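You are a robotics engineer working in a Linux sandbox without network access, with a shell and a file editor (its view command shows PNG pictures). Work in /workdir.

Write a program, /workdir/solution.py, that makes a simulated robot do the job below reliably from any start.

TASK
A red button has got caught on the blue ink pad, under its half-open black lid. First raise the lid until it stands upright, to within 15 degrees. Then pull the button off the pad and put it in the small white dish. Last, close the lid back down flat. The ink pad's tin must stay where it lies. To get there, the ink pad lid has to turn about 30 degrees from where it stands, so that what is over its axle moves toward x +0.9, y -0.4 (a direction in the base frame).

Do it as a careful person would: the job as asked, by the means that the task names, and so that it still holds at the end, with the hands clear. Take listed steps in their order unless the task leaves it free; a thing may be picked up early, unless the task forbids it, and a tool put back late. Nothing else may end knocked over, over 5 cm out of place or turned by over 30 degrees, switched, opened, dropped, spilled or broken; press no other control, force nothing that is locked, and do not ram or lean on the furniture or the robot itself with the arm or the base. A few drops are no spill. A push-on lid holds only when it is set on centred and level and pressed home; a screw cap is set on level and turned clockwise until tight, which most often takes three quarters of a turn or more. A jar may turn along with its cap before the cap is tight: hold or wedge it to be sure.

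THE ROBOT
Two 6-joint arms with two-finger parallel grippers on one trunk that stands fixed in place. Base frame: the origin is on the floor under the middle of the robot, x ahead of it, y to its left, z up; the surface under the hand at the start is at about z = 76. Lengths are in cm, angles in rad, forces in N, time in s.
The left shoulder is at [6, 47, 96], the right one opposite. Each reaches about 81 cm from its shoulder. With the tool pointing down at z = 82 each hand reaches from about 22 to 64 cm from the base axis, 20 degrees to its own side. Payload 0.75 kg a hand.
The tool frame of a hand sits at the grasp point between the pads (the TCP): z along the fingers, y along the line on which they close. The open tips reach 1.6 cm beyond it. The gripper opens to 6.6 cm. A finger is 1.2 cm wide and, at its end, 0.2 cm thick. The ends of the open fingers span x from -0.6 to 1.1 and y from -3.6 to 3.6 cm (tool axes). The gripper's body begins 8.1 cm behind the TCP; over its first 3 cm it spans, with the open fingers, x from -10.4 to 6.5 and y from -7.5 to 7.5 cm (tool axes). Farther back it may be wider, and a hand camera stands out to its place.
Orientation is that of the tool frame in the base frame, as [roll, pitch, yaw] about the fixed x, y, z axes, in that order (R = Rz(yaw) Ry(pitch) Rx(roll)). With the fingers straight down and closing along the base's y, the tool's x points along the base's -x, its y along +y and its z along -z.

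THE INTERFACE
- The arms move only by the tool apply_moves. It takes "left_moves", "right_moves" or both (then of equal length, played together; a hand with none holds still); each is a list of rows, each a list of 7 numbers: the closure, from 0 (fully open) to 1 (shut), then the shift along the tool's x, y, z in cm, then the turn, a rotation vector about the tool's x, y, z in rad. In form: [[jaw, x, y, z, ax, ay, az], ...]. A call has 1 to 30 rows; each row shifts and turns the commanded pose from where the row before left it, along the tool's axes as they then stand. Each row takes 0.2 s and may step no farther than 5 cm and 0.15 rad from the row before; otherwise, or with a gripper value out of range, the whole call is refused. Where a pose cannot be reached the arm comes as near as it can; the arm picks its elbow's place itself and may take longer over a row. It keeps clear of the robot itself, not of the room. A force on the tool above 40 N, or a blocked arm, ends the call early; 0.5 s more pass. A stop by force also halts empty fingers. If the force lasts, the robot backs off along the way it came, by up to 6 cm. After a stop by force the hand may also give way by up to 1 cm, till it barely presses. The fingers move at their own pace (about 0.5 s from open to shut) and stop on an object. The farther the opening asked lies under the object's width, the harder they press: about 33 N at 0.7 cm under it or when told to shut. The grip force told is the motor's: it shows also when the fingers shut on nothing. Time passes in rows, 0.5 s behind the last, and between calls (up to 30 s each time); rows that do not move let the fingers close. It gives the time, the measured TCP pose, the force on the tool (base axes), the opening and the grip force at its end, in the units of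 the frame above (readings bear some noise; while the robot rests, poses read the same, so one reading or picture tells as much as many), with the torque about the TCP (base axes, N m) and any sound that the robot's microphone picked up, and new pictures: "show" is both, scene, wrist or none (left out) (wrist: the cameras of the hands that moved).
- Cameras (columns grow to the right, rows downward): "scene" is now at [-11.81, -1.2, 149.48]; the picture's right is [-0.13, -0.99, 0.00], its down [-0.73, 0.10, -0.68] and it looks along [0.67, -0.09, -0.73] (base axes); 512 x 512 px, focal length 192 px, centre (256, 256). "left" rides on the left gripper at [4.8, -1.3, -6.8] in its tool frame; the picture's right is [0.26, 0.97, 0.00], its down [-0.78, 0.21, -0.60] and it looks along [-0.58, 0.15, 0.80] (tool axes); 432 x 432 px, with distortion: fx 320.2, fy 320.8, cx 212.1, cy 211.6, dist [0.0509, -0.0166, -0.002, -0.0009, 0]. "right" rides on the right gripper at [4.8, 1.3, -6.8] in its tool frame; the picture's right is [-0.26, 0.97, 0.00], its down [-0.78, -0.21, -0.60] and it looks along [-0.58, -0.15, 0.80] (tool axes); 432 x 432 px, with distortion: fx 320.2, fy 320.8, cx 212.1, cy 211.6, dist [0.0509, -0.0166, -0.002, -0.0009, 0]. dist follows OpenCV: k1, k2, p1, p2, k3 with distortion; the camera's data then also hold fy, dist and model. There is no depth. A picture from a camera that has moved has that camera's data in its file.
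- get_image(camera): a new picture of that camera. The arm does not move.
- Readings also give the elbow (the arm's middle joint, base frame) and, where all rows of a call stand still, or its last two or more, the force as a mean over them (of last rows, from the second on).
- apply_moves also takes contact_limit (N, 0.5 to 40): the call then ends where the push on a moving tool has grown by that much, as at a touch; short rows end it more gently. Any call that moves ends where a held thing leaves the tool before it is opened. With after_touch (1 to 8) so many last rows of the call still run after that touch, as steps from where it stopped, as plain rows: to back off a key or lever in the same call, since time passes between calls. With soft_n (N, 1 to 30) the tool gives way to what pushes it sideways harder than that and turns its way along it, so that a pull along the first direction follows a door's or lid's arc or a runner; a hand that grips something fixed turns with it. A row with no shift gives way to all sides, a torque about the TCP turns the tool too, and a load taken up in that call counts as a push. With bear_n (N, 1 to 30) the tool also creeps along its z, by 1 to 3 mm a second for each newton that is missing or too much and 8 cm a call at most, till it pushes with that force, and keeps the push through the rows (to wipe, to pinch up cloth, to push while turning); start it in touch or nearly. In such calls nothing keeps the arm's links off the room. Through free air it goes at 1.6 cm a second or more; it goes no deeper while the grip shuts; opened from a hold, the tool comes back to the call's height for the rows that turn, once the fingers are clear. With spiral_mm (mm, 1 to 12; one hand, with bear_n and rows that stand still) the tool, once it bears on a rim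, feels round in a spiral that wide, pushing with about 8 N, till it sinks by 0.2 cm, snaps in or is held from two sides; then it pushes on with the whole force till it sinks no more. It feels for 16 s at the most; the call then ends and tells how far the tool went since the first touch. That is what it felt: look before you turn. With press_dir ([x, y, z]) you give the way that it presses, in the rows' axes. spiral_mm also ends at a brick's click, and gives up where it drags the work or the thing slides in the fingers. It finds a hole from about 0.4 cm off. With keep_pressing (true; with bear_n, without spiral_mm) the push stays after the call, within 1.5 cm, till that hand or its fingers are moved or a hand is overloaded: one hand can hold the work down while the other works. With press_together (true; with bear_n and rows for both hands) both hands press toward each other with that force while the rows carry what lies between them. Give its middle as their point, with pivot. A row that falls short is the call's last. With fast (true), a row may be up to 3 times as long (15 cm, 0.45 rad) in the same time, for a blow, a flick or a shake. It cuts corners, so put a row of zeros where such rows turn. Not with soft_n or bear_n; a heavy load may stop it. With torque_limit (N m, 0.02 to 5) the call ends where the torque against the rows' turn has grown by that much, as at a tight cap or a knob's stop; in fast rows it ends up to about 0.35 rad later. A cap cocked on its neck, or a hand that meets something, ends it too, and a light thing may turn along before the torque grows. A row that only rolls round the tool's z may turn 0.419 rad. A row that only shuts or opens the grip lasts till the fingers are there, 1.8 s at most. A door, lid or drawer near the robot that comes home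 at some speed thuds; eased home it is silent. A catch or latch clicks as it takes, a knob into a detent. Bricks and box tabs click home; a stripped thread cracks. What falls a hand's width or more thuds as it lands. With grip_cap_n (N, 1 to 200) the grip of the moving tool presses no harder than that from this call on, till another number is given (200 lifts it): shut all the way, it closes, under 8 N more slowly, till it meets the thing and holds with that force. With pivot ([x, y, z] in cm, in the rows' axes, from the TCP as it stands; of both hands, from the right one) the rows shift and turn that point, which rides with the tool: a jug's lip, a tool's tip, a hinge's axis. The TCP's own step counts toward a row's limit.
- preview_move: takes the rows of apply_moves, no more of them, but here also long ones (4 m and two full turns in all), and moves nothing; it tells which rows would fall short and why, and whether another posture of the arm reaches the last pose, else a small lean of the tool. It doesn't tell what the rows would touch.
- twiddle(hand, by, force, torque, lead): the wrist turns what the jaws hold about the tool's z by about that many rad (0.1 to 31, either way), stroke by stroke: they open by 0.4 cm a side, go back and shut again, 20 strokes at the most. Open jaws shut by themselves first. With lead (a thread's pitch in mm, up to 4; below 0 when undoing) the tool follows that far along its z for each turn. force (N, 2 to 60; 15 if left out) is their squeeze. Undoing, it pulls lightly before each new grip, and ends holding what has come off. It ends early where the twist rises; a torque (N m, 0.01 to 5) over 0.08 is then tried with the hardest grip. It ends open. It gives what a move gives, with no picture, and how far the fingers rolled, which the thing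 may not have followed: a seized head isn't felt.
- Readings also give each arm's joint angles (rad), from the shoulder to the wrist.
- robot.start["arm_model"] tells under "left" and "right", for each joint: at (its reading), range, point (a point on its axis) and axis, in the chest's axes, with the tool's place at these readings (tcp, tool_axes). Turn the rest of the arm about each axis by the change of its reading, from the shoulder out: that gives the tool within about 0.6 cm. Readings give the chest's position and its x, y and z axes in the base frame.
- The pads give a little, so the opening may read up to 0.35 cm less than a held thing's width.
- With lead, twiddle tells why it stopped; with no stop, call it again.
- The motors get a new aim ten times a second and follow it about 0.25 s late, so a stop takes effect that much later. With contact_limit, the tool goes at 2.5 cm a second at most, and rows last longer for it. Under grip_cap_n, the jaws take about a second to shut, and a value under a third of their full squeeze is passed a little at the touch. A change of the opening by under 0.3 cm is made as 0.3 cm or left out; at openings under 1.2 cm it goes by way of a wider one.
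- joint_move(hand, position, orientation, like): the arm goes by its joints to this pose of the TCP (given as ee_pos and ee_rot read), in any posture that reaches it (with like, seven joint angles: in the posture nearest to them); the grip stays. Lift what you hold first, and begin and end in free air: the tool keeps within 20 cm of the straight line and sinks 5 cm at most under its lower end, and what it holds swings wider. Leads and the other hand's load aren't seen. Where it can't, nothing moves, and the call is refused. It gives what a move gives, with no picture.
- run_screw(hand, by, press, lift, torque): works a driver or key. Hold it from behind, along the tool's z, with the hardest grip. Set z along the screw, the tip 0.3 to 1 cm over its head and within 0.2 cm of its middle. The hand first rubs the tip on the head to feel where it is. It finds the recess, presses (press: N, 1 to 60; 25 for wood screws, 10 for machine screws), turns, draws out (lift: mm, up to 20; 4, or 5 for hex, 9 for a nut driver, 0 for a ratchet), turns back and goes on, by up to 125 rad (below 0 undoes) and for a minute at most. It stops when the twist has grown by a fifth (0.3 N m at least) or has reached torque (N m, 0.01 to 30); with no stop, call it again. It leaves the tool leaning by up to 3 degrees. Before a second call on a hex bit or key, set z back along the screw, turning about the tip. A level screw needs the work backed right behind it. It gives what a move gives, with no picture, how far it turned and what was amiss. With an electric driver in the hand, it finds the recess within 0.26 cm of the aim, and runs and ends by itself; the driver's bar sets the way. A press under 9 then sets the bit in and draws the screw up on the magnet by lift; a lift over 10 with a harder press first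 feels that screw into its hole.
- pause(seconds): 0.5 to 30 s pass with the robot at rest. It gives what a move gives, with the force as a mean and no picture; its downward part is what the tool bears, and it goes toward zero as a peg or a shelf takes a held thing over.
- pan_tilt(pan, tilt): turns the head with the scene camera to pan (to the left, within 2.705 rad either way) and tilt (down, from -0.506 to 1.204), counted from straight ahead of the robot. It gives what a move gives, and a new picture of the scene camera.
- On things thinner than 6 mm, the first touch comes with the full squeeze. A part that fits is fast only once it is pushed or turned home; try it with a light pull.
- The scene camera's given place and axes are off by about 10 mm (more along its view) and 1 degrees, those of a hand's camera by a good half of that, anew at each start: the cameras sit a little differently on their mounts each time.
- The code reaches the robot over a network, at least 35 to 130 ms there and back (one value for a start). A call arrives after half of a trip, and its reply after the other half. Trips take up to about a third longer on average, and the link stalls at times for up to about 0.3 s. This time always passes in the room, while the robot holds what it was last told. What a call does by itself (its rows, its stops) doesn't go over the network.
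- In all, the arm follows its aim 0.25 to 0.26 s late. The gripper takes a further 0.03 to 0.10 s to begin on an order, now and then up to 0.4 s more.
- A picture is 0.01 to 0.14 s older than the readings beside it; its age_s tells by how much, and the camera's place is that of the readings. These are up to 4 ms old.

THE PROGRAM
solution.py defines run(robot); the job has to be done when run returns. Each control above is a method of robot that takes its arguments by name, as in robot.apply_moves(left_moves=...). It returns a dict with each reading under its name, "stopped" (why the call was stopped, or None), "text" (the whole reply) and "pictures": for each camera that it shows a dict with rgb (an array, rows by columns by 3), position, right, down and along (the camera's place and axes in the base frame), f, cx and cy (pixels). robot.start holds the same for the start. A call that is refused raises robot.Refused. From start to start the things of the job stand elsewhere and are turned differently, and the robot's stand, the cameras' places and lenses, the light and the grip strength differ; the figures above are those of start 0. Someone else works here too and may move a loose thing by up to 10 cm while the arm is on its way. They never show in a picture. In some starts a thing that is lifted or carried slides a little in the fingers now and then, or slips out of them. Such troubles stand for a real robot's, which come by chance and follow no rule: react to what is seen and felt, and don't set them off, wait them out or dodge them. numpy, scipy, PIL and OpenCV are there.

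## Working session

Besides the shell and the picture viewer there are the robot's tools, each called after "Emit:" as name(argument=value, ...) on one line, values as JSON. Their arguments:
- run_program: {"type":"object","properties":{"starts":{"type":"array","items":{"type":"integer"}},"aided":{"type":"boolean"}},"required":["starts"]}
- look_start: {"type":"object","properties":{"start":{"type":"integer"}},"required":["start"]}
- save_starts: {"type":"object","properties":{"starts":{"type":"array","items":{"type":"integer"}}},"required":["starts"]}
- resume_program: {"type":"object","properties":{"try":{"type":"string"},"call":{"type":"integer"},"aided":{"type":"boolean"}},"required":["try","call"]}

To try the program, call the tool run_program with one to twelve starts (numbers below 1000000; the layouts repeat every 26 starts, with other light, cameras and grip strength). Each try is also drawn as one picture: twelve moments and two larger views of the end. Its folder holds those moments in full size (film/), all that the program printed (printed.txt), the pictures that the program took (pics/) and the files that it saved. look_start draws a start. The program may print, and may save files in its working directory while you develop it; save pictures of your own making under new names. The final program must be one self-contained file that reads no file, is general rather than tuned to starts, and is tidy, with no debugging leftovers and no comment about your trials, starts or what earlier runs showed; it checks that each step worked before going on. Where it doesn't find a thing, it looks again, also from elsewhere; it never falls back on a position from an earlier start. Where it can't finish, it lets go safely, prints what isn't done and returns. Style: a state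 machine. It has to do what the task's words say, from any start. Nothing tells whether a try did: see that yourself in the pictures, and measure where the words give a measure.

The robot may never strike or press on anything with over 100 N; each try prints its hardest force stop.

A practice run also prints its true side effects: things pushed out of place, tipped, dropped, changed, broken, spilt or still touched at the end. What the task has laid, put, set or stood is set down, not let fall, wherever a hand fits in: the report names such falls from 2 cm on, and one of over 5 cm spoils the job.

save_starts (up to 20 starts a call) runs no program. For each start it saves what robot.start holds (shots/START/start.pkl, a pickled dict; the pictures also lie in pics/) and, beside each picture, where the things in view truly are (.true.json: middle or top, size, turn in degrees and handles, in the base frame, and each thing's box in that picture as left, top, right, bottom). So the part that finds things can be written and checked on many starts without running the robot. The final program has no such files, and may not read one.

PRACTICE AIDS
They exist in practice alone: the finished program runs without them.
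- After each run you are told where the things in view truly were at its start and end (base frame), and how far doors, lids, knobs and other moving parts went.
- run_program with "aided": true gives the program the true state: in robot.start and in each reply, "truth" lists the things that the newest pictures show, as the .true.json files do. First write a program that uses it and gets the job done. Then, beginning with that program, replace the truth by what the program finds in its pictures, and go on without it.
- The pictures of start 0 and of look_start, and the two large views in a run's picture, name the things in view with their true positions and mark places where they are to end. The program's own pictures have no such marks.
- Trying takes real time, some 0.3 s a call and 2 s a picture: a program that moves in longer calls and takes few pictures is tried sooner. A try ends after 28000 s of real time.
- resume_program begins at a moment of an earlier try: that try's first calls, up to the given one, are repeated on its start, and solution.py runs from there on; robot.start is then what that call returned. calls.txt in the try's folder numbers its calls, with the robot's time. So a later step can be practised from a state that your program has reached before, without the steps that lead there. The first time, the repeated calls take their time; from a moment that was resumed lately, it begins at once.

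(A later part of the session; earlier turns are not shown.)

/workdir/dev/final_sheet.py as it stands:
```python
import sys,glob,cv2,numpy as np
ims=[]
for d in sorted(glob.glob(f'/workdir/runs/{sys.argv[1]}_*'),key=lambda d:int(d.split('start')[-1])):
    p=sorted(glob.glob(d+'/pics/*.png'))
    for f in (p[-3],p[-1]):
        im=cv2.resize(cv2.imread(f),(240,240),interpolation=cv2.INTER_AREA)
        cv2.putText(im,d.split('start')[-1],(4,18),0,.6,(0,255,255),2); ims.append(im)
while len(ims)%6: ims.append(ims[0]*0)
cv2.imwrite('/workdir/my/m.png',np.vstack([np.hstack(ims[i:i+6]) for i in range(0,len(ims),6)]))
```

Emit:
run_program(starts=[416,417,419,422,423,424,425,426,427,428,432,434])

```text
start 416: the program ran to its end; ended at 138 s after 71 calls; force stops 0; side effects: none; picture: runs/030_start416/film.png
truly, at the start (base frame, cm): ink pad lid middle [42.6, -11.0, 80.3], turned to 59.7 degrees (shut 0.0, open 180.0); button middle [38.3, -10.4, 77.4], turned 10.0 degrees; bead dish top [49.5, 6.3, 77.0], turned -90.0 degrees; white bead dish middle [49.5, 6.3, 77.8], turned -90.0 degrees; ink pad middle [40.5, -10.0, 76.6], turned -115.0 degrees
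truly, at the end (base frame, cm): ink pad lid middle [40.7, -9.7, 77.4], turned to -0.0 degrees (shut 0.0, open 180.0); bead dish top [49.5, 6.3, 77.0], turned -90.0 degrees; coral floss skein middle [49.5, 31.2, 76.7], turned -92.0 degrees; ink pad middle [40.7, -9.7, 76.6], turned -115.0 degrees; teal floss skein middle [51.9, 31.0, 76.7], turned -89.0 degrees; yellow floss skein middle [54.3, 30.8, 76.7], turned -90.0 degrees; floss tray middle [54.5, 31.0, 77.1], turned -90.0 degrees; white bead dish middle [49.5, 6.3, 77.8], turned -90.0 degrees; small hoop inner ring middle [55.0, 50.5, 76.5], turned -90.0 degrees; small hoop outer ring middle [55.7, 50.5, 76.5], turned -90.0 degrees; tailor's chalk middle [56.2, -49.3, 76.3], turned -55.0 degrees; small findings box lid middle [60.1, -14.8, 78.1], turned 137.0 degrees; small findings box middle [60.1, -14.8, 77.3], turned 137.0 degrees
truly, parts that move: ink pad lid turns from 0 (shut) to 180 (open) degrees: 59.7 at the start, -0 to 94.2 on the way, -0 at the end; seed bead organiser lid turns from 0 (shut) to 180 (open) degrees: -0 at the start, -0 to -0 on the way, -0 at the end; cut bead organiser lid turns from 0 (shut) to 180 (open) degrees: -0 at the start, -0 to -0 on the way, -0 at the end
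Done.

start 417: the program ran to its end; ended at 131 s after 70 calls; force stops 0; side effects: none; picture: runs/030_start417/film.png
truly, at the start (base frame, cm): ink pad lid middle [42.6, -11.0, 80.3], turned to 59.7 degrees (shut 0.0, open 180.0); button middle [39.3, -13.4, 77.4], turned -126.0 degrees; bead dish top [49.5, 6.3, 77.0], turned -90.0 degrees; ink pad middle [40.5, -10.0, 76.6], turned -115.0 degrees; white bead dish middle [49.5, 6.3, 77.8], turned -90.0 degrees; small findings box lid middle [60.1, -14.8, 78.1], turned 137.0 degrees; coral floss skein middle [49.5, 31.2, 76.7], turned -92.0 degrees; small findings box middle [60.1, -14.8, 77.3], turned 137.0 degrees; teal floss skein middle [51.9, 31.0, 76.7], turned -89.0 degrees
truly, at the end (base frame, cm): ink pad lid middle [40.4, -10.3, 77.4], turned to -0.0 degrees (shut 0.0, open 180.0); bead dish top [49.5, 6.3, 77.0], turned -90.0 degrees; coral floss skein middle [49.5, 31.2, 76.7], turned -92.0 degrees; ink pad middle [40.4, -10.3, 76.6], turned -115.0 degrees; teal floss skein middle [51.9, 31.0, 76.7], turned -89.0 degrees; yellow floss skein middle [54.3, 30.8, 76.7], turned -90.0 degrees; floss tray middle [54.5, 31.0, 77.1], turned -90.0 degrees; white bead dish middle [49.5, 6.3, 77.8], turned -90.0 degrees; small hoop inner ring middle [55.0, 50.5, 76.5], turned -90.0 degrees; small hoop outer ring middle [55.7, 50.5, 76.5], turned -90.0 degrees; tailor's chalk middle [56.2, -49.3, 76.3], turned -55.0 degrees; small findings box lid middle [60.1, -14.8, 78.1], turned 137.0 degrees; small findings box middle [60.1, -14.8, 77.3], turned 137.0 degrees
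truly, parts that move: ink pad lid turns from 0 (shut) to 180 (open) degrees: 59.7 at the start, -0 to 92 on the way, -0 at the end; seed bead organiser lid turns from 0 (shut) to 180 (open) degrees: -0 at the start, -0 to -0 on the way, -0 at the end; cut bead organiser lid turns from 0 (shut) to 180 (open) degrees: -0 at the start, -0 to -0 on the way, -0 at the end
Done.

start 419: the program ran to its end; ended at 125 s after 68 calls; force stops 0; side effects: none; picture: runs/030_start419/film.png
truly, at the start (base frame, cm): ink pad lid middle [42.6, -11.0, 80.3], turned to 59.7 degrees (shut 0.0, open 180.0); button middle [38.7, -11.1, 77.4], turned 167.0 degrees; bead dish top [49.5, 6.3, 77.0], turned -90.0 degrees; ink pad middle [40.5, -10.0, 76.6], turned -115.0 degrees; white bead dish middle [49.5, 6.3, 77.8], turned -90.0 degrees; small findings box lid middle [60.1, -14.9, 78.1], turned 137.0 degrees; small findings box middle [60.1, -14.9, 77.3], turned 137.0 degrees; black felt sheet middle [67.4, -14.8, 76.4], turned -90.0 degrees; cut bead organiser lid middle [69.7, -27.3, 78.6], turned to -0.0 degrees (shut 0.0, open 180.0); coral floss skein middle [49.5, 31.2, 76.7], turned -92.0 degrees; cut bead organiser middle [69.8, -27.2, 77.5], turned 137.0 degrees; tailor's chalk middle [56.2, -49.4, 76.3], turned -55.0 degrees; seed bead organiser lid middle [67.8, -6.0, 78.6], turned to -0.0 degrees (shut 0.0, open 180.0); teal floss skein middle [51.9, 31.0, 76.7], turned -89.0 degrees; seed bead organiser middle [67.9, -6.0, 77.5], turned 47.0 degrees
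truly, at the end (base frame, cm): ink pad lid middle [40.4, -10.3, 77.4], turned to -0.0 degrees (shut 0.0, open 180.0); bead dish top [49.5, 6.3, 77.0], turned -90.0 degrees; coral floss skein middle [49.5, 31.2, 76.7], turned -92.0 degrees; ink pad middle [40.4, -10.3, 76.6], turned -114.0 degrees; teal floss skein middle [51.9, 31.0, 76.7], turned -89.0 degrees; yellow floss skein middle [54.3, 30.8, 76.7], turned -90.0 degrees; floss tray middle [54.5, 31.0, 77.1], turned -90.0 degrees; white bead dish middle [49.5, 6.3, 77.8], turned -90.0 degrees; small hoop inner ring middle [55.0, 50.5, 76.5], turned -90.0 degrees; small hoop outer ring middle [55.7, 50.5, 76.5], turned -90.0 degrees; tailor's chalk middle [56.2, -49.4, 76.3], turned -55.0 degrees; small findings box lid middle [60.1, -14.9, 78.1], turned 137.0 degrees; small findings box middle [60.1, -14.9, 77.3], turned 137.0 degrees
truly, parts that move: ink pad lid turns from 0 (shut) to 180 (open) degrees: 59.7 at the start, -0 to 91.9 on the way, -0 at the end; cut bead organiser lid turns from 0 (shut) to 180 (open) degrees: -0 at the start, -0 to -0 on the way, -0 at the end; seed bead organiser lid turns from 0 (shut) to 180 (open) degrees: -0 at the start, -0 to -0 on the way, -0 at the end
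Done.

start 422: the program ran to its end; ended at 128 s after 69 calls; force stops 0; side effects: none; picture: runs/030_start422/film.png
truly, at the start (base frame, cm): ink pad lid middle [42.6, -11.0, 80.3], turned to 59.7 degrees (shut 0.0, open 180.0); button middle [38.3, -11.7, 77.4], turned -60.0 degrees; bead dish top [49.5, 6.3, 77.0], turned -90.0 degrees; white bead dish middle [49.5, 6.3, 77.8], turned -90.0 degrees; ink pad middle [40.5, -10.0, 76.6], turned -115.0 degrees
truly, at the end (base frame, cm): ink pad lid middle [40.5, -10.1, 77.4], turned to -0.0 degrees (shut 0.0, open 180.0); bead dish top [49.5, 6.3, 77.0], turned -90.0 degrees; coral floss skein middle [49.5, 31.2, 76.7], turned -92.0 degrees; ink pad middle [40.5, -10.1, 76.6], turned -115.0 degrees; teal floss skein middle [51.9, 31.0, 76.7], turned -89.0 degrees; yellow floss skein middle [54.3, 30.8, 76.7], turned -90.0 degrees; floss tray middle [54.5, 31.0, 77.1], turned -90.0 degrees; white bead dish middle [49.5, 6.3, 77.8], turned -90.0 degrees; tailor's chalk middle [56.2, -49.3, 76.3], turned -55.0 degrees; small hoop inner ring middle [55.0, 50.5, 76.5], turned -90.0 degrees; small hoop outer ring middle [55.7, 50.5, 76.5], turned -90.0 degrees; small findings box lid middle [60.1, -14.8, 78.1], turned 137.0 degrees; small findings box middle [60.1, -14.8, 77.3], turned 137.0 degrees
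truly, parts that move: ink pad lid turns from 0 (shut) to 180 (open) degrees: 59.7 at the start, -0 to 92.5 on the way, -0 at the end; seed bead organiser lid turns from 0 (shut) to 180 (open) degrees: -0 at the start, -0 to -0 on the way, -0 at the end; cut bead organiser lid turns from 0 (shut) to 180 (open) degrees: -0 at the start, -0 to -0 on the way, -0 at the end
Done.

start 423: the program ran to its end; ended at 130 s after 66 calls; force stops 0; side effects: none; picture: runs/030_start423/film.png
truly, at the start (base frame, cm): ink pad lid middle [42.6, -16.0, 80.3], turned to 59.7 degrees (shut 0.0, open 180.0); button middle [38.5, -17.2, 77.4], turned 154.0 degrees; bead dish top [49.5, 1.3, 77.0], turned -90.0 degrees; white bead dish middle [49.5, 1.3, 77.8], turned -90.0 degrees; ink pad middle [40.5, -15.0, 76.6], turned -115.0 degrees; coral floss skein middle [49.5, 26.2, 76.7], turned -92.0 degrees; teal floss skein middle [51.9, 26.0, 76.7], turned -89.0 degrees; yellow floss skein middle [54.3, 25.8, 76.7], turned -90.0 degrees; floss tray middle [54.5, 26.0, 77.1], turned -90.0 degrees
truly, at the end (base frame, cm): ink pad lid middle [40.3, -15.4, 77.4], turned to -0.0 degrees (shut 0.0, open 180.0); bead dish top [49.5, 1.3, 77.0], turned -90.0 degrees; ink pad middle [40.3, -15.4, 76.6], turned -115.0 degrees; coral floss skein middle [49.5, 26.2, 76.7], turned -92.0 degrees; teal floss skein middle [51.9, 26.0, 76.7], turned -89.0 degrees; yellow floss skein middle [54.3, 25.8, 76.7], turned -90.0 degrees; floss tray middle [54.5, 26.0, 77.1], turned -90.0 degrees; small hoop inner ring middle [55.0, 45.5, 76.5], turned -90.0 degrees; small hoop outer ring middle [55.7, 45.5, 76.5], turned -90.0 degrees; small findings box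 lid middle [60.1, -19.9, 78.1], turned 137.0 degrees; small findings box middle [60.1, -19.9, 77.3], turned 137.0 degrees; tailor's chalk middle [56.2, -54.4, 76.3], turned -55.0 degrees; white bead dish middle [49.5, 1.3, 77.8], turned -90.0 degrees; small hoop thumbscrew middle [61.1, 46.5, 76.5], turned to 0.0 degrees (shut 0.0, open 1440.0)
truly, parts that move: ink pad lid turns from 0 (shut) to 180 (open) degrees: 59.7 at the start, -0 to 94.1 on the way, -0 at the end; small hoop thumbscrew turns from 0 (shut) to 1440 (open) degrees: 0 at the start, 0 to 0 on the way, 0 at the end; seed bead organiser lid turns from 0 (shut) to 180 (open) degrees: -0 at the start, -0 to -0 on the way, -0 at the end; cut bead organiser lid turns from 0 (shut) to 180 (open) degrees: -0 at the start, -0 to -0 on the way, -0 at the end
Done.

start 424: the program ran to its end; ended at 126 s after 69 calls; force stops 0; side effects: none; picture: runs/030_start424/film.png
truly, at the start (base frame, cm): ink pad lid middle [42.6, -11.0, 80.3], turned to 59.7 degrees (shut 0.0, open 180.0); button middle [37.7, -12.3, 77.4], turned -53.0 degrees; bead dish top [49.5, 6.3, 77.0], turned -90.0 degrees; white bead dish middle [49.5, 6.3, 77.8], turned -90.0 degrees; ink pad middle [40.5, -10.0, 76.6], turned -115.0 degrees; coral floss skein middle [49.5, 31.2, 76.7], turned -92.0 degrees; teal floss skein middle [51.9, 31.0, 76.7], turned -89.0 degrees
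truly, at the end (base frame, cm): ink pad lid middle [40.4, -10.3, 77.4], turned to -0.0 degrees (shut 0.0, open 180.0); bead dish top [49.5, 6.3, 77.0], turned -90.0 degrees; coral floss skein middle [49.5, 31.2, 76.7], turned -92.0 degrees; ink pad middle [40.4, -10.3, 76.6], turned -115.0 degrees; teal floss skein middle [51.9, 31.0, 76.7], turned -89.0 degrees; yellow floss skein middle [54.3, 30.8, 76.7], turned -90.0 degrees; floss tray middle [54.5, 31.0, 77.1], turned -90.0 degrees; white bead dish middle [49.5, 6.3, 77.8], turned -90.0 degrees; tailor's chalk middle [56.2, -49.4, 76.3], turned -55.0 degrees; small hoop inner ring middle [55.0, 50.5, 76.5], turned -90.0 degrees; small hoop outer ring middle [55.7, 50.5, 76.5], turned -90.0 degrees; small findings box lid middle [60.1, -14.9, 78.1], turned 137.0 degrees; small findings box middle [60.1, -14.9, 77.3], turned 137.0 degrees
truly, parts that move: ink pad lid turns from 0 (shut) to 180 (open) degrees: 59.7 at the start, -0 to 93.1 on the way, -0 at the end; seed bead organiser lid turns from 0 (shut) to 180 (open) degrees: -0 at the start, -0 to -0 on the way, -0 at the end; cut bead organiser lid turns from 0 (shut) to 180 (open) degrees: -0 at the start, -0 to -0 on the way, -0 at the end
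Done.

start 425: the program ran to its end; ended at 141 s after 73 calls; force stops 0; side effects: none; picture: runs/030_start425/film.png
truly, at the start (base frame, cm): ink pad lid middle [42.6, -11.0, 80.3], turned to 59.7 degrees (shut 0.0, open 180.0); button middle [41.8, -7.0, 77.4], turned 134.0 degrees; bead dish top [49.5, 6.3, 77.0], turned -90.0 degrees; white bead dish middle [49.5, 6.3, 77.8], turned -90.0 degrees; ink pad middle [40.5, -10.0, 76.6], turned -115.0 degrees; small findings box lid middle [60.1, -14.8, 78.1], turned 137.0 degrees; small findings box middle [60.1, -14.8, 77.3], turned 137.0 degrees; coral floss skein middle [49.5, 31.2, 76.7], turned -92.0 degrees; teal floss skein middle [51.9, 31.0, 76.7], turned -89.0 degrees; yellow floss skein middle [54.3, 30.8, 76.7], turned -90.0 degrees; floss tray middle [54.5, 31.0, 77.1], turned -90.0 degrees; cut bead organiser lid middle [69.7, -27.3, 78.6], turned to -0.0 degrees (shut 0.0, open 180.0); black felt sheet middle [67.4, -14.8, 76.4], turned -90.0 degrees; cut bead organiser middle [69.8, -27.2, 77.5], turned 137.0 degrees; tailor's chalk middle [56.2, -49.3, 76.3], turned -55.0 degrees; seed bead organiser lid middle [67.8, -6.0, 78.6], turned to -0.0 degrees (shut 0.0, open 180.0)
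truly, at the end (base frame, cm): ink pad lid middle [40.4, -10.3, 77.4], turned to -0.0 degrees (shut 0.0, open 180.0); bead dish top [49.5, 6.3, 77.0], turned -90.0 degrees; coral floss skein middle [49.5, 31.2, 76.7], turned -92.0 degrees; ink pad middle [40.4, -10.3, 76.6], turned -115.0 degrees; teal floss skein middle [51.9, 31.0, 76.7], turned -89.0 degrees; yellow floss skein middle [54.3, 30.8, 76.7], turned -90.0 degrees; floss tray middle [54.5, 31.0, 77.1], turned -90.0 degrees; white bead dish middle [49.5, 6.3, 77.8], turned -90.0 degrees; small hoop inner ring middle [55.0, 50.5, 76.5], turned -90.0 degrees; small hoop outer ring middle [55.7, 50.5, 76.5], turned -90.0 degrees; tailor's chalk middle [56.2, -49.3, 76.3], turned -55.0 degrees; small findings box lid middle [60.1, -14.8, 78.1], turned 137.0 degrees; small findings box middle [60.1, -14.8, 77.3], turned 137.0 degrees
truly, parts that move: ink pad lid turns from 0 (shut) to 180 (open) degrees: 59.7 at the start, -0 to 93.6 on the way, -0 at the end; cut bead organiser lid turns from 0 (shut) to 180 (open) degrees: -0 at the start, -0 to -0 on the way, -0 at the end; seed bead organiser lid turns from 0 (shut) to 180 (open) degrees: -0 at the start, -0 to -0 on the way, -0 at the end
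Done.

start 426: the program ran to its end; ended at 130 s after 67 calls; force stops 0; side effects: none; picture: runs/030_start426/film.png
truly, at the start (base frame, cm): ink pad lid middle [42.6, -16.0, 80.3], turned to 59.7 degrees (shut 0.0, open 180.0); button middle [39.5, -15.8, 77.4], turned 110.0 degrees; bead dish top [49.5, 1.3, 77.0], turned -90.0 degrees; white bead dish middle [49.5, 1.3, 77.8], turned -90.0 degrees; ink pad middle [40.5, -15.0, 76.6], turned -115.0 degrees; coral floss skein middle [49.5, 26.2, 76.7], turned -92.0 degrees; teal floss skein middle [51.9, 26.0, 76.7], turned -89.0 degrees; yellow floss skein middle [54.3, 25.8, 76.7], turned -90.0 degrees
truly, at the end (base frame, cm): ink pad lid middle [40.5, -15.2, 77.4], turned to -0.0 degrees (shut 0.0, open 180.0); bead dish top [49.5, 1.3, 77.0], turned -90.0 degrees; ink pad middle [40.5, -15.2, 76.6], turned -115.0 degrees; coral floss skein middle [49.5, 26.2, 76.7], turned -92.0 degrees; teal floss skein middle [51.9, 26.0, 76.7], turned -89.0 degrees; yellow floss skein middle [54.3, 25.8, 76.7], turned -90.0 degrees; floss tray middle [54.5, 26.0, 77.1], turned -90.0 degrees; small hoop inner ring middle [55.0, 45.5, 76.5], turned -90.0 degrees; small hoop outer ring middle [55.7, 45.5, 76.5], turned -90.0 degrees; small findings box lid middle [60.1, -19.8, 78.1], turned 137.0 degrees; small findings box middle [60.1, -19.8, 77.3], turned 137.0 degrees; tailor's chalk middle [56.2, -54.3, 76.3], turned -55.0 degrees; small hoop thumbscrew middle [61.1, 46.5, 76.5], turned to 0.0 degrees (shut 0.0, open 1440.0); white bead dish middle [49.5, 1.3, 77.8], turned -90.0 degrees
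truly, parts that move: ink pad lid turns from 0 (shut) to 180 (open) degrees: 59.7 at the start, -0 to 93.8 on the way, -0 at the end; small hoop thumbscrew turns from 0 (shut) to 1440 (open) degrees: 0 at the start, 0 to 0 on the way, 0 at the end; seed bead organiser lid turns from 0 (shut) to 180 (open) degrees: -0 at the start, -0 to -0 on the way, -0 at the end; cut bead organiser lid turns from 0 (shut) to 180 (open) degrees: -0 at the start, -0 to -0 on the way, -0 at the end
Done.

start 427: the program ran to its end; ended at 138 s after 74 calls; force stops 0; side effects: none; picture: runs/030_start427/film.png
truly, at the start (base frame, cm): ink pad lid middle [42.6, -11.0, 80.3], turned to 59.7 degrees (shut 0.0, open 180.0); button middle [39.4, -12.5, 77.4], turned 12.0 degrees; bead dish top [49.5, 6.3, 77.0], turned -90.0 degrees; ink pad middle [40.5, -10.0, 76.6], turned -115.0 degrees; white bead dish middle [49.5, 6.3, 77.8], turned -90.0 degrees
truly, at the end (base frame, cm): ink pad lid middle [40.4, -10.1, 77.4], turned to -0.0 degrees (shut 0.0, open 180.0); bead dish top [49.5, 6.3, 77.0], turned -90.0 degrees; coral floss skein middle [49.5, 31.2, 76.7], turned -92.0 degrees; ink pad middle [40.5, -10.2, 76.6], turned -115.0 degrees; teal floss skein middle [51.9, 31.0, 76.7], turned -89.0 degrees; yellow floss skein middle [54.3, 30.8, 76.7], turned -90.0 degrees; floss tray middle [54.5, 31.0, 77.1], turned -90.0 degrees; white bead dish middle [49.5, 6.3, 77.8], turned -90.0 degrees; tailor's chalk middle [56.2, -49.4, 76.3], turned -55.0 degrees; small hoop inner ring middle [55.0, 50.5, 76.5], turned -90.0 degrees; small hoop outer ring middle [55.7, 50.5, 76.5], turned -90.0 degrees; small findings box lid middle [60.1,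 -14.9, 78.1], turned 137.0 degrees; small findings box middle [60.1, -14.9, 77.3], turned 137.0 degrees
truly, parts that move: ink pad lid turns from 0 (shut) to 180 (open) degrees: 59.7 at the start, -0 to 92.1 on the way, -0 at the end; seed bead organiser lid turns from 0 (shut) to 180 (open) degrees: -0 at the start, -0 to -0 on the way, -0 at the end; cut bead organiser lid turns from 0 (shut) to 180 (open) degrees: -0 at the start, -0 to -0 on the way, -0 at the end
Done.

start 428: the program ran to its end; ended at 130 s after 71 calls; force stops 0; side effects: none; picture: runs/030_start428/film.png
truly, at the start (base frame, cm): ink pad lid middle [42.6, -11.0, 80.3], turned to 59.7 degrees (shut 0.0, open 180.0); button middle [40.5, -12.9, 77.4], turned -100.0 degrees; bead dish top [49.5, 6.3, 77.0], turned -90.0 degrees; white bead dish middle [49.5, 6.3, 77.8], turned -90.0 degrees; ink pad middle [40.5, -10.0, 76.6], turned -115.0 degrees; coral floss skein middle [49.5, 31.2, 76.7], turned -92.0 degrees; small findings box lid middle [60.1, -14.8, 78.1], turned 137.0 degrees; small findings box middle [60.1, -14.8, 77.3], turned 137.0 degrees; teal floss skein middle [51.9, 31.0, 76.7], turned -89.0 degrees; yellow floss skein middle [54.3, 30.8, 76.7], turned -90.0 degrees
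truly, at the end (base frame, cm): ink pad lid middle [40.5, -10.1, 77.4], turned to -0.0 degrees (shut 0.0, open 180.0); bead dish top [49.5, 6.3, 77.0], turned -90.0 degrees; coral floss skein middle [49.5, 31.2, 76.7], turned -92.0 degrees; teal floss skein middle [51.9, 31.0, 76.7], turned -89.0 degrees; yellow floss skein middle [54.3, 30.8, 76.7], turned -90.0 degrees; floss tray middle [54.5, 31.0, 77.1], turned -90.0 degrees; white bead dish middle [49.5, 6.3, 77.8], turned -90.0 degrees; tailor's chalk middle [56.2, -49.3, 76.3], turned -55.0 degrees; small hoop inner ring middle [55.0, 50.5, 76.5], turned -90.0 degrees; small hoop outer ring middle [55.7, 50.5, 76.5], turned -90.0 degrees; small findings box lid middle [60.1, -14.8, 78.1], turned 137.0 degrees; small findings box middle [60.1, -14.8, 77.3], turned 137.0 degrees
truly, parts that move: ink pad lid turns from 0 (shut) to 180 (open) degrees: 59.7 at the start, -0 to 92.8 on the way, -0 at the end; seed bead organiser lid turns from 0 (shut) to 180 (open) degrees: -0 at the start, -0 to -0 on the way, -0 at the end; cut bead organiser lid turns from 0 (shut) to 180 (open) degrees: -0 at the start, -0 to -0 on the way, -0 at the end
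Done.

start 432: the program ran to its end; ended at 132 s after 69 calls; force stops 0; side effects: none; picture: runs/030_start432/film.png
truly, at the start (base frame, cm): ink pad lid middle [42.6, -11.0, 80.3], turned to 59.7 degrees (shut 0.0, open 180.0); button middle [40.5, -11.2, 77.4], turned 115.0 degrees; bead dish top [49.5, 6.3, 77.0], turned -90.0 degrees; ink pad middle [40.5, -10.0, 76.6], turned -115.0 degrees; white bead dish middle [49.5, 6.3, 77.8], turned -90.0 degrees; small findings box lid middle [60.1, -14.8, 78.1], turned 137.0 degrees; small findings box middle [60.1, -14.8, 77.3], turned 137.0 degrees; coral floss skein middle [49.5, 31.2, 76.7], turned -92.0 degrees; teal floss skein middle [51.9, 31.0, 76.7], turned -89.0 degrees
truly, at the end (base frame, cm): ink pad lid middle [40.7, -9.7, 77.4], turned to -0.0 degrees (shut 0.0, open 180.0); bead dish top [49.5, 6.3, 77.0], turned -90.0 degrees; coral floss skein middle [49.5, 31.2, 76.7], turned -92.0 degrees; teal floss skein middle [51.9, 31.0, 76.7], turned -89.0 degrees; yellow floss skein middle [54.3, 30.8, 76.7], turned -90.0 degrees; floss tray middle [54.5, 31.0, 77.1], turned -90.0 degrees; white bead dish middle [49.5, 6.3, 77.8], turned -90.0 degrees; small hoop inner ring middle [55.0, 50.5, 76.5], turned -90.0 degrees; small hoop outer ring middle [55.7, 50.5, 76.5], turned -90.0 degrees; tailor's chalk middle [56.2, -49.3, 76.3], turned -55.0 degrees; small findings box lid middle [60.1, -14.8, 78.1], turned 137.0 degrees; small findings box middle [60.1, -14.8, 77.3], turned 137.0 degrees
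truly, parts that move: ink pad lid turns from 0 (shut) to 180 (open) degrees: 59.7 at the start, -0 to 93.2 on the way, -0 at the end; seed bead organiser lid turns from 0 (shut) to 180 (open) degrees: -0 at the start, -0 to -0 on the way, -0 at the end; cut bead organiser lid turns from 0 (shut) to 180 (open) degrees: -0 at the start, -0 to -0 on the way, -0 at the end
Done.

start 434: the program ran to its end; ended at 138 s after 71 calls; force stops 0; side effects: none; picture: runs/030_start434/film.png
truly, at the start (base frame, cm): ink pad lid middle [42.6, -11.0, 80.3], turned to 59.7 degrees (shut 0.0, open 180.0); button middle [38.2, -10.8, 77.4], turned 87.0 degrees; bead dish top [49.5, 6.3, 77.0], turned -90.0 degrees; ink pad middle [40.5, -10.0, 76.6], turned -115.0 degrees; small findings box lid middle [60.1, -14.9, 78.1], turned 137.0 degrees; white bead dish middle [49.5, 6.3, 77.8], turned -90.0 degrees; small findings box middle [60.1, -14.9, 77.3], turned 137.0 degrees; tailor's chalk middle [56.2, -49.4, 76.3], turned -55.0 degrees; cut bead organiser lid middle [69.7, -27.3, 78.6], turned to -0.0 degrees (shut 0.0, open 180.0); cut bead organiser middle [69.8, -27.2, 77.5], turned 137.0 degrees; black felt sheet middle [67.4, -14.8, 76.4], turned -90.0 degrees
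truly, at the end (base frame, cm): ink pad lid middle [40.7, -9.5, 77.4], turned to -0.0 degrees (shut 0.0, open 180.0); bead dish top [49.5, 6.3, 77.0], turned -90.0 degrees; coral floss skein middle [49.5, 31.2, 76.7], turned -92.0 degrees; teal floss skein middle [51.9, 31.0, 76.7], turned -89.0 degrees; yellow floss skein middle [54.3, 30.8, 76.7], turned -90.0 degrees; floss tray middle [54.5, 31.0, 77.1], turned -90.0 degrees; white bead dish middle [49.5, 6.3, 77.8], turned -90.0 degrees; tailor's chalk middle [56.2, -49.4, 76.3], turned -55.0 degrees; small hoop inner ring middle [55.0, 50.5, 76.5], turned -90.0 degrees; small hoop outer ring middle [55.7, 50.5, 76.5], turned -90.0 degrees; small findings box lid middle [60.1, -14.9, 78.1], turned 137.0 degrees; small findings box middle [60.1, -14.9, 77.3], turned 137.0 degrees
truly, parts that move: ink pad lid turns from 0 (shut) to 180 (open) degrees: 59.7 at the start, -0 to 93.2 on the way, -0 at the end; cut bead organiser lid turns from 0 (shut) to 180 (open) degrees: -0 at the start, -0 to -0 on the way, -0 at the end; seed bead organiser lid turns from 0 (shut) to 180 (open) degrees: -0 at the start, -0 to -0 on the way, -0 at the end
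Done.
```

```bash
cd /workdir && cmp solution.py my/solution_028.py; python3 dev/final_sheet.py 030; cat runs/030_*/printed.txt | sort | uniq -c
```

```text
     12 Done.
```

View /workdir/my/m.png

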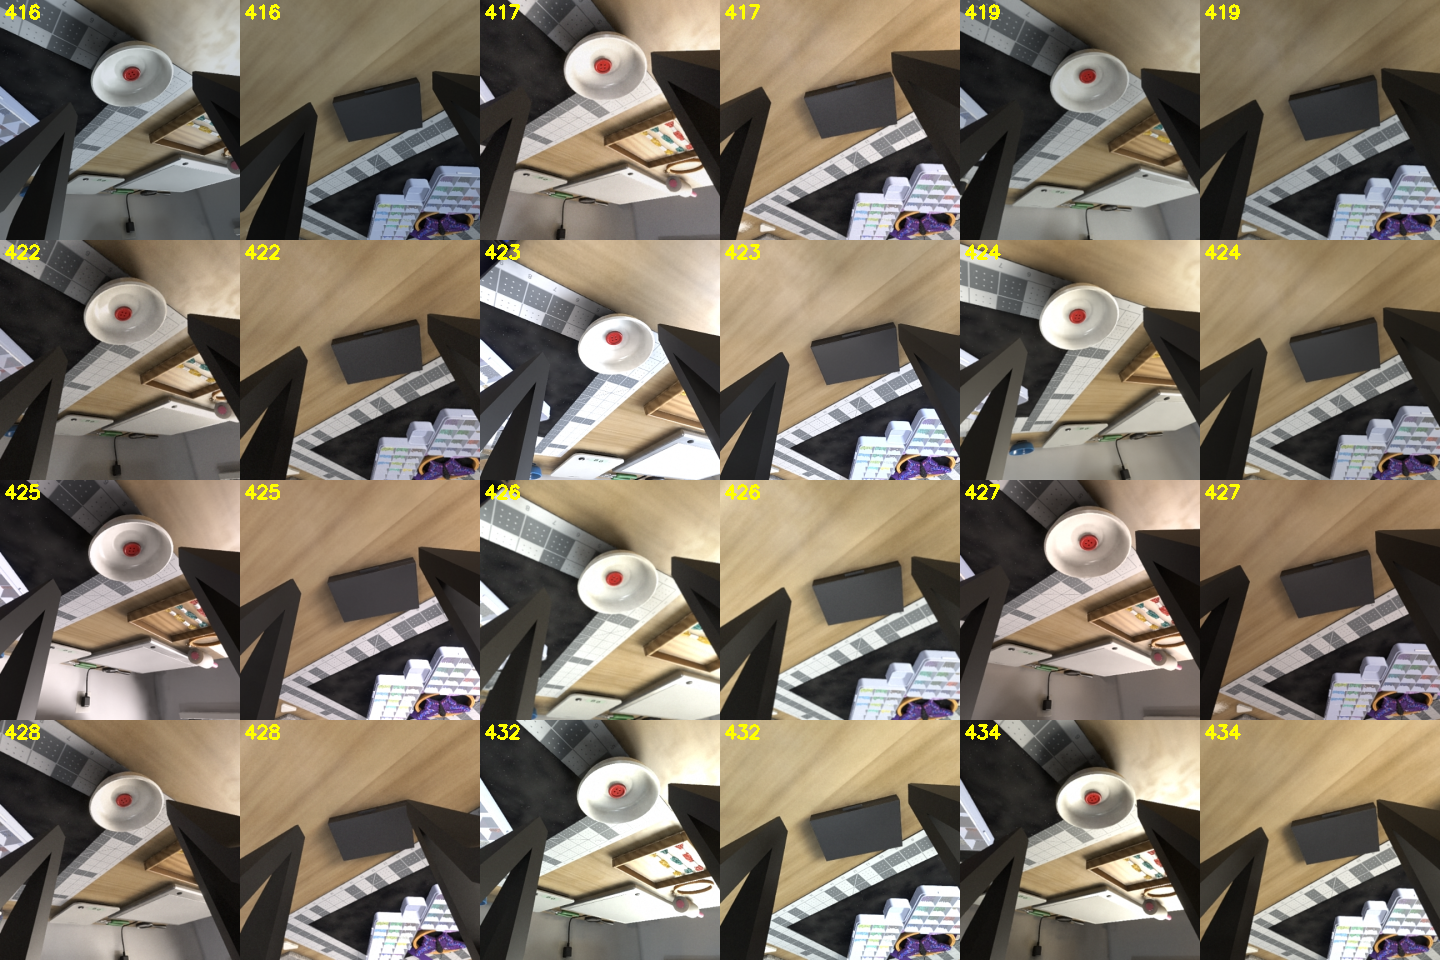

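```bash
cd /workdir && cmp solution.py my/solution_028.py && echo same && wc -l solution.py && grep -n -i -E "DEV|truth|open\(|pickle|imwrite" solution.py; python3 -m py_compile solution.py && echo compiled
```

```text
same
1239 solution.py
compiled
```

Emit:
run_program(starts=[435,437,438,439])

```text
start 435: the program ran to its end; ended at 140 s after 77 calls; force stops 0; side effects: none; picture: runs/031_start435/film.png
truly, at the start (base frame, cm): ink pad lid middle [42.6, -11.0, 80.3], turned to 59.7 degrees (shut 0.0, open 180.0); button middle [38.2, -13.2, 77.4], turned -3.0 degrees; bead dish top [49.5, 6.3, 77.0], turned -90.0 degrees; ink pad middle [40.5, -10.0, 76.6], turned -115.0 degrees; small findings box lid middle [60.1, -14.9, 78.1], turned 137.0 degrees; small findings box middle [60.1, -14.9, 77.3], turned 137.0 degrees; white bead dish middle [49.5, 6.3, 77.8], turned -90.0 degrees; cut bead organiser lid middle [69.7, -27.3, 78.6], turned to -0.0 degrees (shut 0.0, open 180.0); tailor's chalk middle [56.2, -49.4, 76.3], turned -55.0 degrees; cut bead organiser middle [69.8, -27.2, 77.5], turned 137.0 degrees; black felt sheet middle [67.4, -14.8, 76.4], turned -90.0 degrees; seed bead organiser lid middle [67.8, -6.0, 78.6], turned to -0.0 degrees (shut 0.0, open 180.0); grid mat middle [70.8, -15.0, 76.1], turned -90.0 degrees; seed bead organiser middle [67.9, -6.0, 77.5], turned 47.0 degrees; lilac floss skein middle [72.9, -12.5, 77.4], turned -91.0 degrees; magenta floss skein middle [72.1, -11.4, 77.2], turned -90.0 degrees
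truly, at the end (base frame, cm): ink pad lid middle [40.4, -10.3, 77.4], turned to -0.0 degrees (shut 0.0, open 180.0); bead dish top [49.5, 6.3, 77.0], turned -90.0 degrees; coral floss skein middle [49.5, 31.2, 76.7], turned -92.0 degrees; teal floss skein middle [51.9, 31.0, 76.7], turned -89.0 degrees; yellow floss skein middle [54.3, 30.8, 76.7], turned -90.0 degrees; floss tray middle [54.5, 31.0, 77.1], turned -90.0 degrees; white bead dish middle [49.5, 6.3, 77.8], turned -90.0 degrees; small hoop outer ring middle [55.7, 50.5, 76.5], turned -90.0 degrees; tailor's chalk middle [56.2, -49.4, 76.3], turned -55.0 degrees; small findings box lid middle [60.1, -14.9, 78.1], turned 137.0 degrees; small findings box middle [60.1, -14.9, 77.3], turned 137.0 degrees
truly, parts that move: ink pad lid turns from 0 (shut) to 180 (open) degrees: 59.7 at the start, -0 to 94.5 on the way, -0 at the end; cut bead organiser lid turns from 0 (shut) to 180 (open) degrees: -0 at the start, -0 to -0 on the way, -0 at the end; seed bead organiser lid turns from 0 (shut) to 180 (open) degrees: -0 at the start, -0 to -0 on the way, -0 at the end
Done.

start 437: the program ran to its end; ended at 128 s after 69 calls; force stops 0; side effects: none; picture: runs/031_start437/film.png
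truly, at the start (base frame, cm): ink pad lid middle [42.6, -16.0, 80.3], turned to 59.7 degrees (shut 0.0, open 180.0); button middle [37.2, -17.5, 77.4], turned 173.0 degrees; bead dish top [49.5, 1.3, 77.0], turned -90.0 degrees; white bead dish middle [49.5, 1.3, 77.8], turned -90.0 degrees; ink pad middle [40.5, -15.0, 76.6], turned -115.0 degrees; coral floss skein middle [49.5, 26.2, 76.7], turned -92.0 degrees; small findings box lid middle [60.1, -19.9, 78.1], turned 137.0 degrees; teal floss skein middle [51.9, 26.0, 76.7], turned -89.0 degrees; small findings box middle [60.1, -19.9, 77.3], turned 137.0 degrees; yellow floss skein middle [54.3, 25.8, 76.7], turned -90.0 degrees; floss tray middle [54.5, 26.0, 77.1], turned -90.0 degrees
truly, at the end (base frame, cm): ink pad lid middle [40.6, -14.8, 77.4], turned to -0.0 degrees (shut 0.0, open 180.0); bead dish top [49.5, 1.1, 77.0], turned -91.0 degrees; ink pad middle [40.7, -14.8, 76.6], turned -115.0 degrees; coral floss skein middle [49.5, 26.2, 76.7], turned -92.0 degrees; teal floss skein middle [51.9, 26.0, 76.7], turned -89.0 degrees; yellow floss skein middle [54.3, 25.8, 76.7], turned -90.0 degrees; floss tray middle [54.5, 26.0, 77.1], turned -90.0 degrees; small hoop inner ring middle [55.0, 45.5, 76.5], turned -90.0 degrees; small hoop outer ring middle [55.7, 45.5, 76.5], turned -90.0 degrees; small findings box lid middle [60.1, -19.9, 78.1], turned 137.0 degrees; small findings box middle [60.1, -19.9, 77.3], turned 137.0 degrees; white bead dish middle [49.5, 1.1, 77.8], turned -91.0 degrees; tailor's chalk middle [56.2, -54.4, 76.3], turned -55.0 degrees; small hoop thumbscrew middle [61.1, 46.5, 76.5], turned to 0.0 degrees (shut 0.0, open 1440.0)
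truly, parts that move: ink pad lid turns from 0 (shut) to 180 (open) degrees: 59.7 at the start, -0 to 90.5 on the way, -0 at the end; small hoop thumbscrew turns from 0 (shut) to 1440 (open) degrees: 0 at the start, 0 to 0 on the way, 0 at the end; seed bead organiser lid turns from 0 (shut) to 180 (open) degrees: -0 at the start, -0 to -0 on the way, -0 at the end; cut bead organiser lid turns from 0 (shut) to 180 (open) degrees: -0 at the start, -0 to -0 on the way, -0 at the end
Done.

start 438: the program ran to its end; ended at 131 s after 73 calls; force stops 0; side effects: none; picture: runs/031_start438/film.png
truly, at the start (base frame, cm): ink pad lid middle [42.6, -11.0, 80.3], turned to 59.7 degrees (shut 0.0, open 180.0); button middle [39.7, -13.4, 77.4], turned -117.0 degrees; bead dish top [49.5, 6.3, 77.0], turned -90.0 degrees; ink pad middle [40.5, -10.0, 76.6], turned -115.0 degrees; white bead dish middle [49.5, 6.3, 77.8], turned -90.0 degrees; coral floss skein middle [49.5, 31.2, 76.7], turned -92.0 degrees
truly, at the end (base frame, cm): ink pad lid middle [40.5, -10.2, 77.4], turned to -0.0 degrees (shut 0.0, open 180.0); bead dish top [49.5, 6.3, 77.0], turned -90.0 degrees; coral floss skein middle [49.5, 31.2, 76.7], turned -92.0 degrees; teal floss skein middle [51.9, 31.0, 76.7], turned -89.0 degrees; yellow floss skein middle [54.3, 30.8, 76.7], turned -90.0 degrees; floss tray middle [54.5, 31.0, 77.1], turned -90.0 degrees; white bead dish middle [49.5, 6.3, 77.8], turned -90.0 degrees; small hoop inner ring middle [55.0, 50.5, 76.5], turned -90.0 degrees; small hoop outer ring middle [55.7, 50.5, 76.5], turned -90.0 degrees; tailor's chalk middle [56.2, -49.4, 76.3], turned -55.0 degrees; small findings box lid middle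 [60.1, -14.9, 78.1], turned 137.0 degrees; small findings box middle [60.1, -14.9, 77.3], turned 137.0 degrees
truly, parts that move: ink pad lid turns from 0 (shut) to 180 (open) degrees: 59.7 at the start, -0 to 91.6 on the way, -0 at the end; seed bead organiser lid turns from 0 (shut) to 180 (open) degrees: -0 at the start, -0 to -0 on the way, -0 at the end; cut bead organiser lid turns from 0 (shut) to 180 (open) degrees: -0 at the start, -0 to -0 on the way, -0 at the end
Done.

start 439: the program ran to its end; ended at 139 s after 75 calls; force stops 0; side effects: none; picture: runs/031_start439/film.png
truly, at the start (base frame, cm): ink pad lid middle [42.6, -16.0, 80.3], turned to 59.7 degrees (shut 0.0, open 180.0); button middle [40.7, -11.8, 77.4], turned 161.0 degrees; bead dish top [49.5, 1.3, 77.0], turned -90.0 degrees; white bead dish middle [49.5, 1.3, 77.8], turned -90.0 degrees; ink pad middle [40.5, -15.0, 76.6], turned -115.0 degrees; coral floss skein middle [49.5, 26.2, 76.7], turned -92.0 degrees; teal floss skein middle [51.9, 26.0, 76.7], turned -89.0 degrees; yellow floss skein middle [54.3, 25.8, 76.7], turned -90.0 degrees; floss tray middle [54.5, 26.0, 77.1], turned -90.0 degrees
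truly, at the end (base frame, cm): ink pad lid middle [40.6, -14.8, 77.4], turned to -0.0 degrees (shut 0.0, open 180.0); bead dish top [49.4, 1.2, 77.0], turned -89.0 degrees; ink pad middle [40.6, -14.8, 76.6], turned -115.0 degrees; coral floss skein middle [49.5, 26.2, 76.7], turned -92.0 degrees; teal floss skein middle [51.9, 26.0, 76.7], turned -89.0 degrees; yellow floss skein middle [54.3, 25.8, 76.7], turned -90.0 degrees; floss tray middle [54.5, 26.0, 77.1], turned -90.0 degrees; small hoop inner ring middle [55.0, 45.5, 76.5], turned -90.0 degrees; small hoop outer ring middle [55.7, 45.5, 76.5], turned -90.0 degrees; small findings box lid middle [60.1, -19.9, 78.1], turned 137.0 degrees; small findings box middle [60.1, -19.9, 77.3], turned 137.0 degrees; white bead dish middle [49.4, 1.2, 77.8], turned -89.0 degrees; small hoop thumbscrew middle [61.1, 46.5, 76.5], turned to 0.0 degrees (shut 0.0, open 1440.0); tailor's chalk middle [56.2, -54.4, 76.3], turned -55.0 degrees
truly, parts that move: ink pad lid turns from 0 (shut) to 180 (open) degrees: 59.7 at the start, -0 to 93.1 on the way, -0 at the end; small hoop thumbscrew turns from 0 (shut) to 1440 (open) degrees: 0 at the start, 0 to 0 on the way, 0 at the end; seed bead organiser lid turns from 0 (shut) to 180 (open) degrees: -0 at the start, -0 to -0 on the way, -0 at the end; cut bead organiser lid turns from 0 (shut) to 180 (open) degrees: -0 at the start, -0 to -0 on the way, -0 at the end
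Done.
```

```bash
cd /workdir && python3 dev/final_sheet.py 031; for d in runs/031_start*; do echo "== $d"; cat $d/printed.txt | tail -20; done
```

```text
== runs/031_start435
Done.
== runs/031_start437
Done.
== runs/031_start438
Done.
== runs/031_start439
Done.
```

View /workdir/my/m.png

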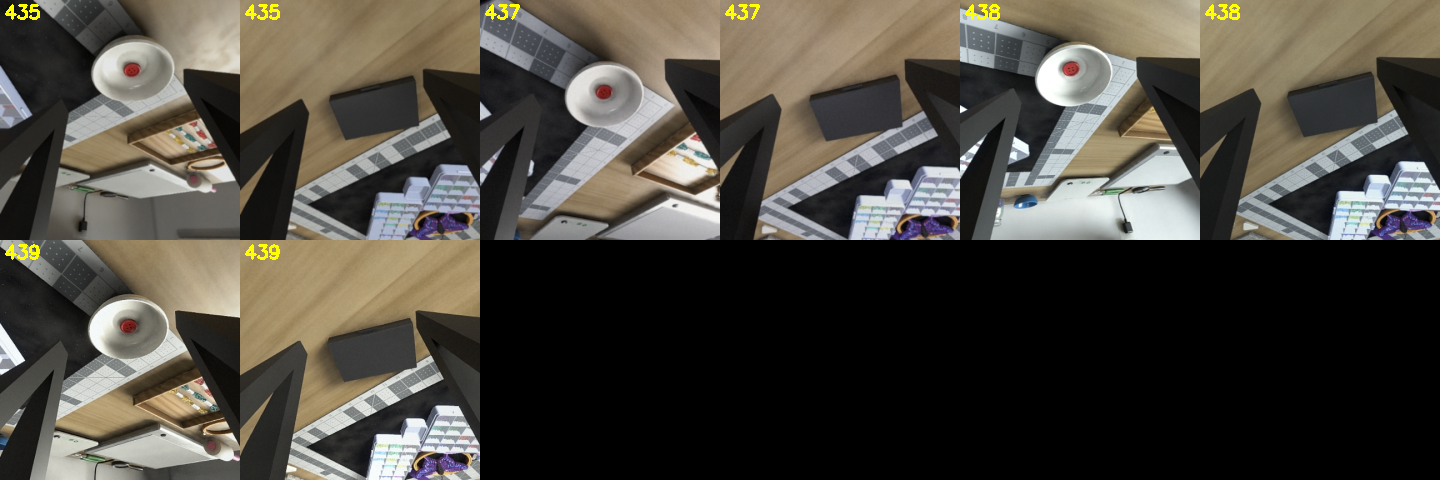

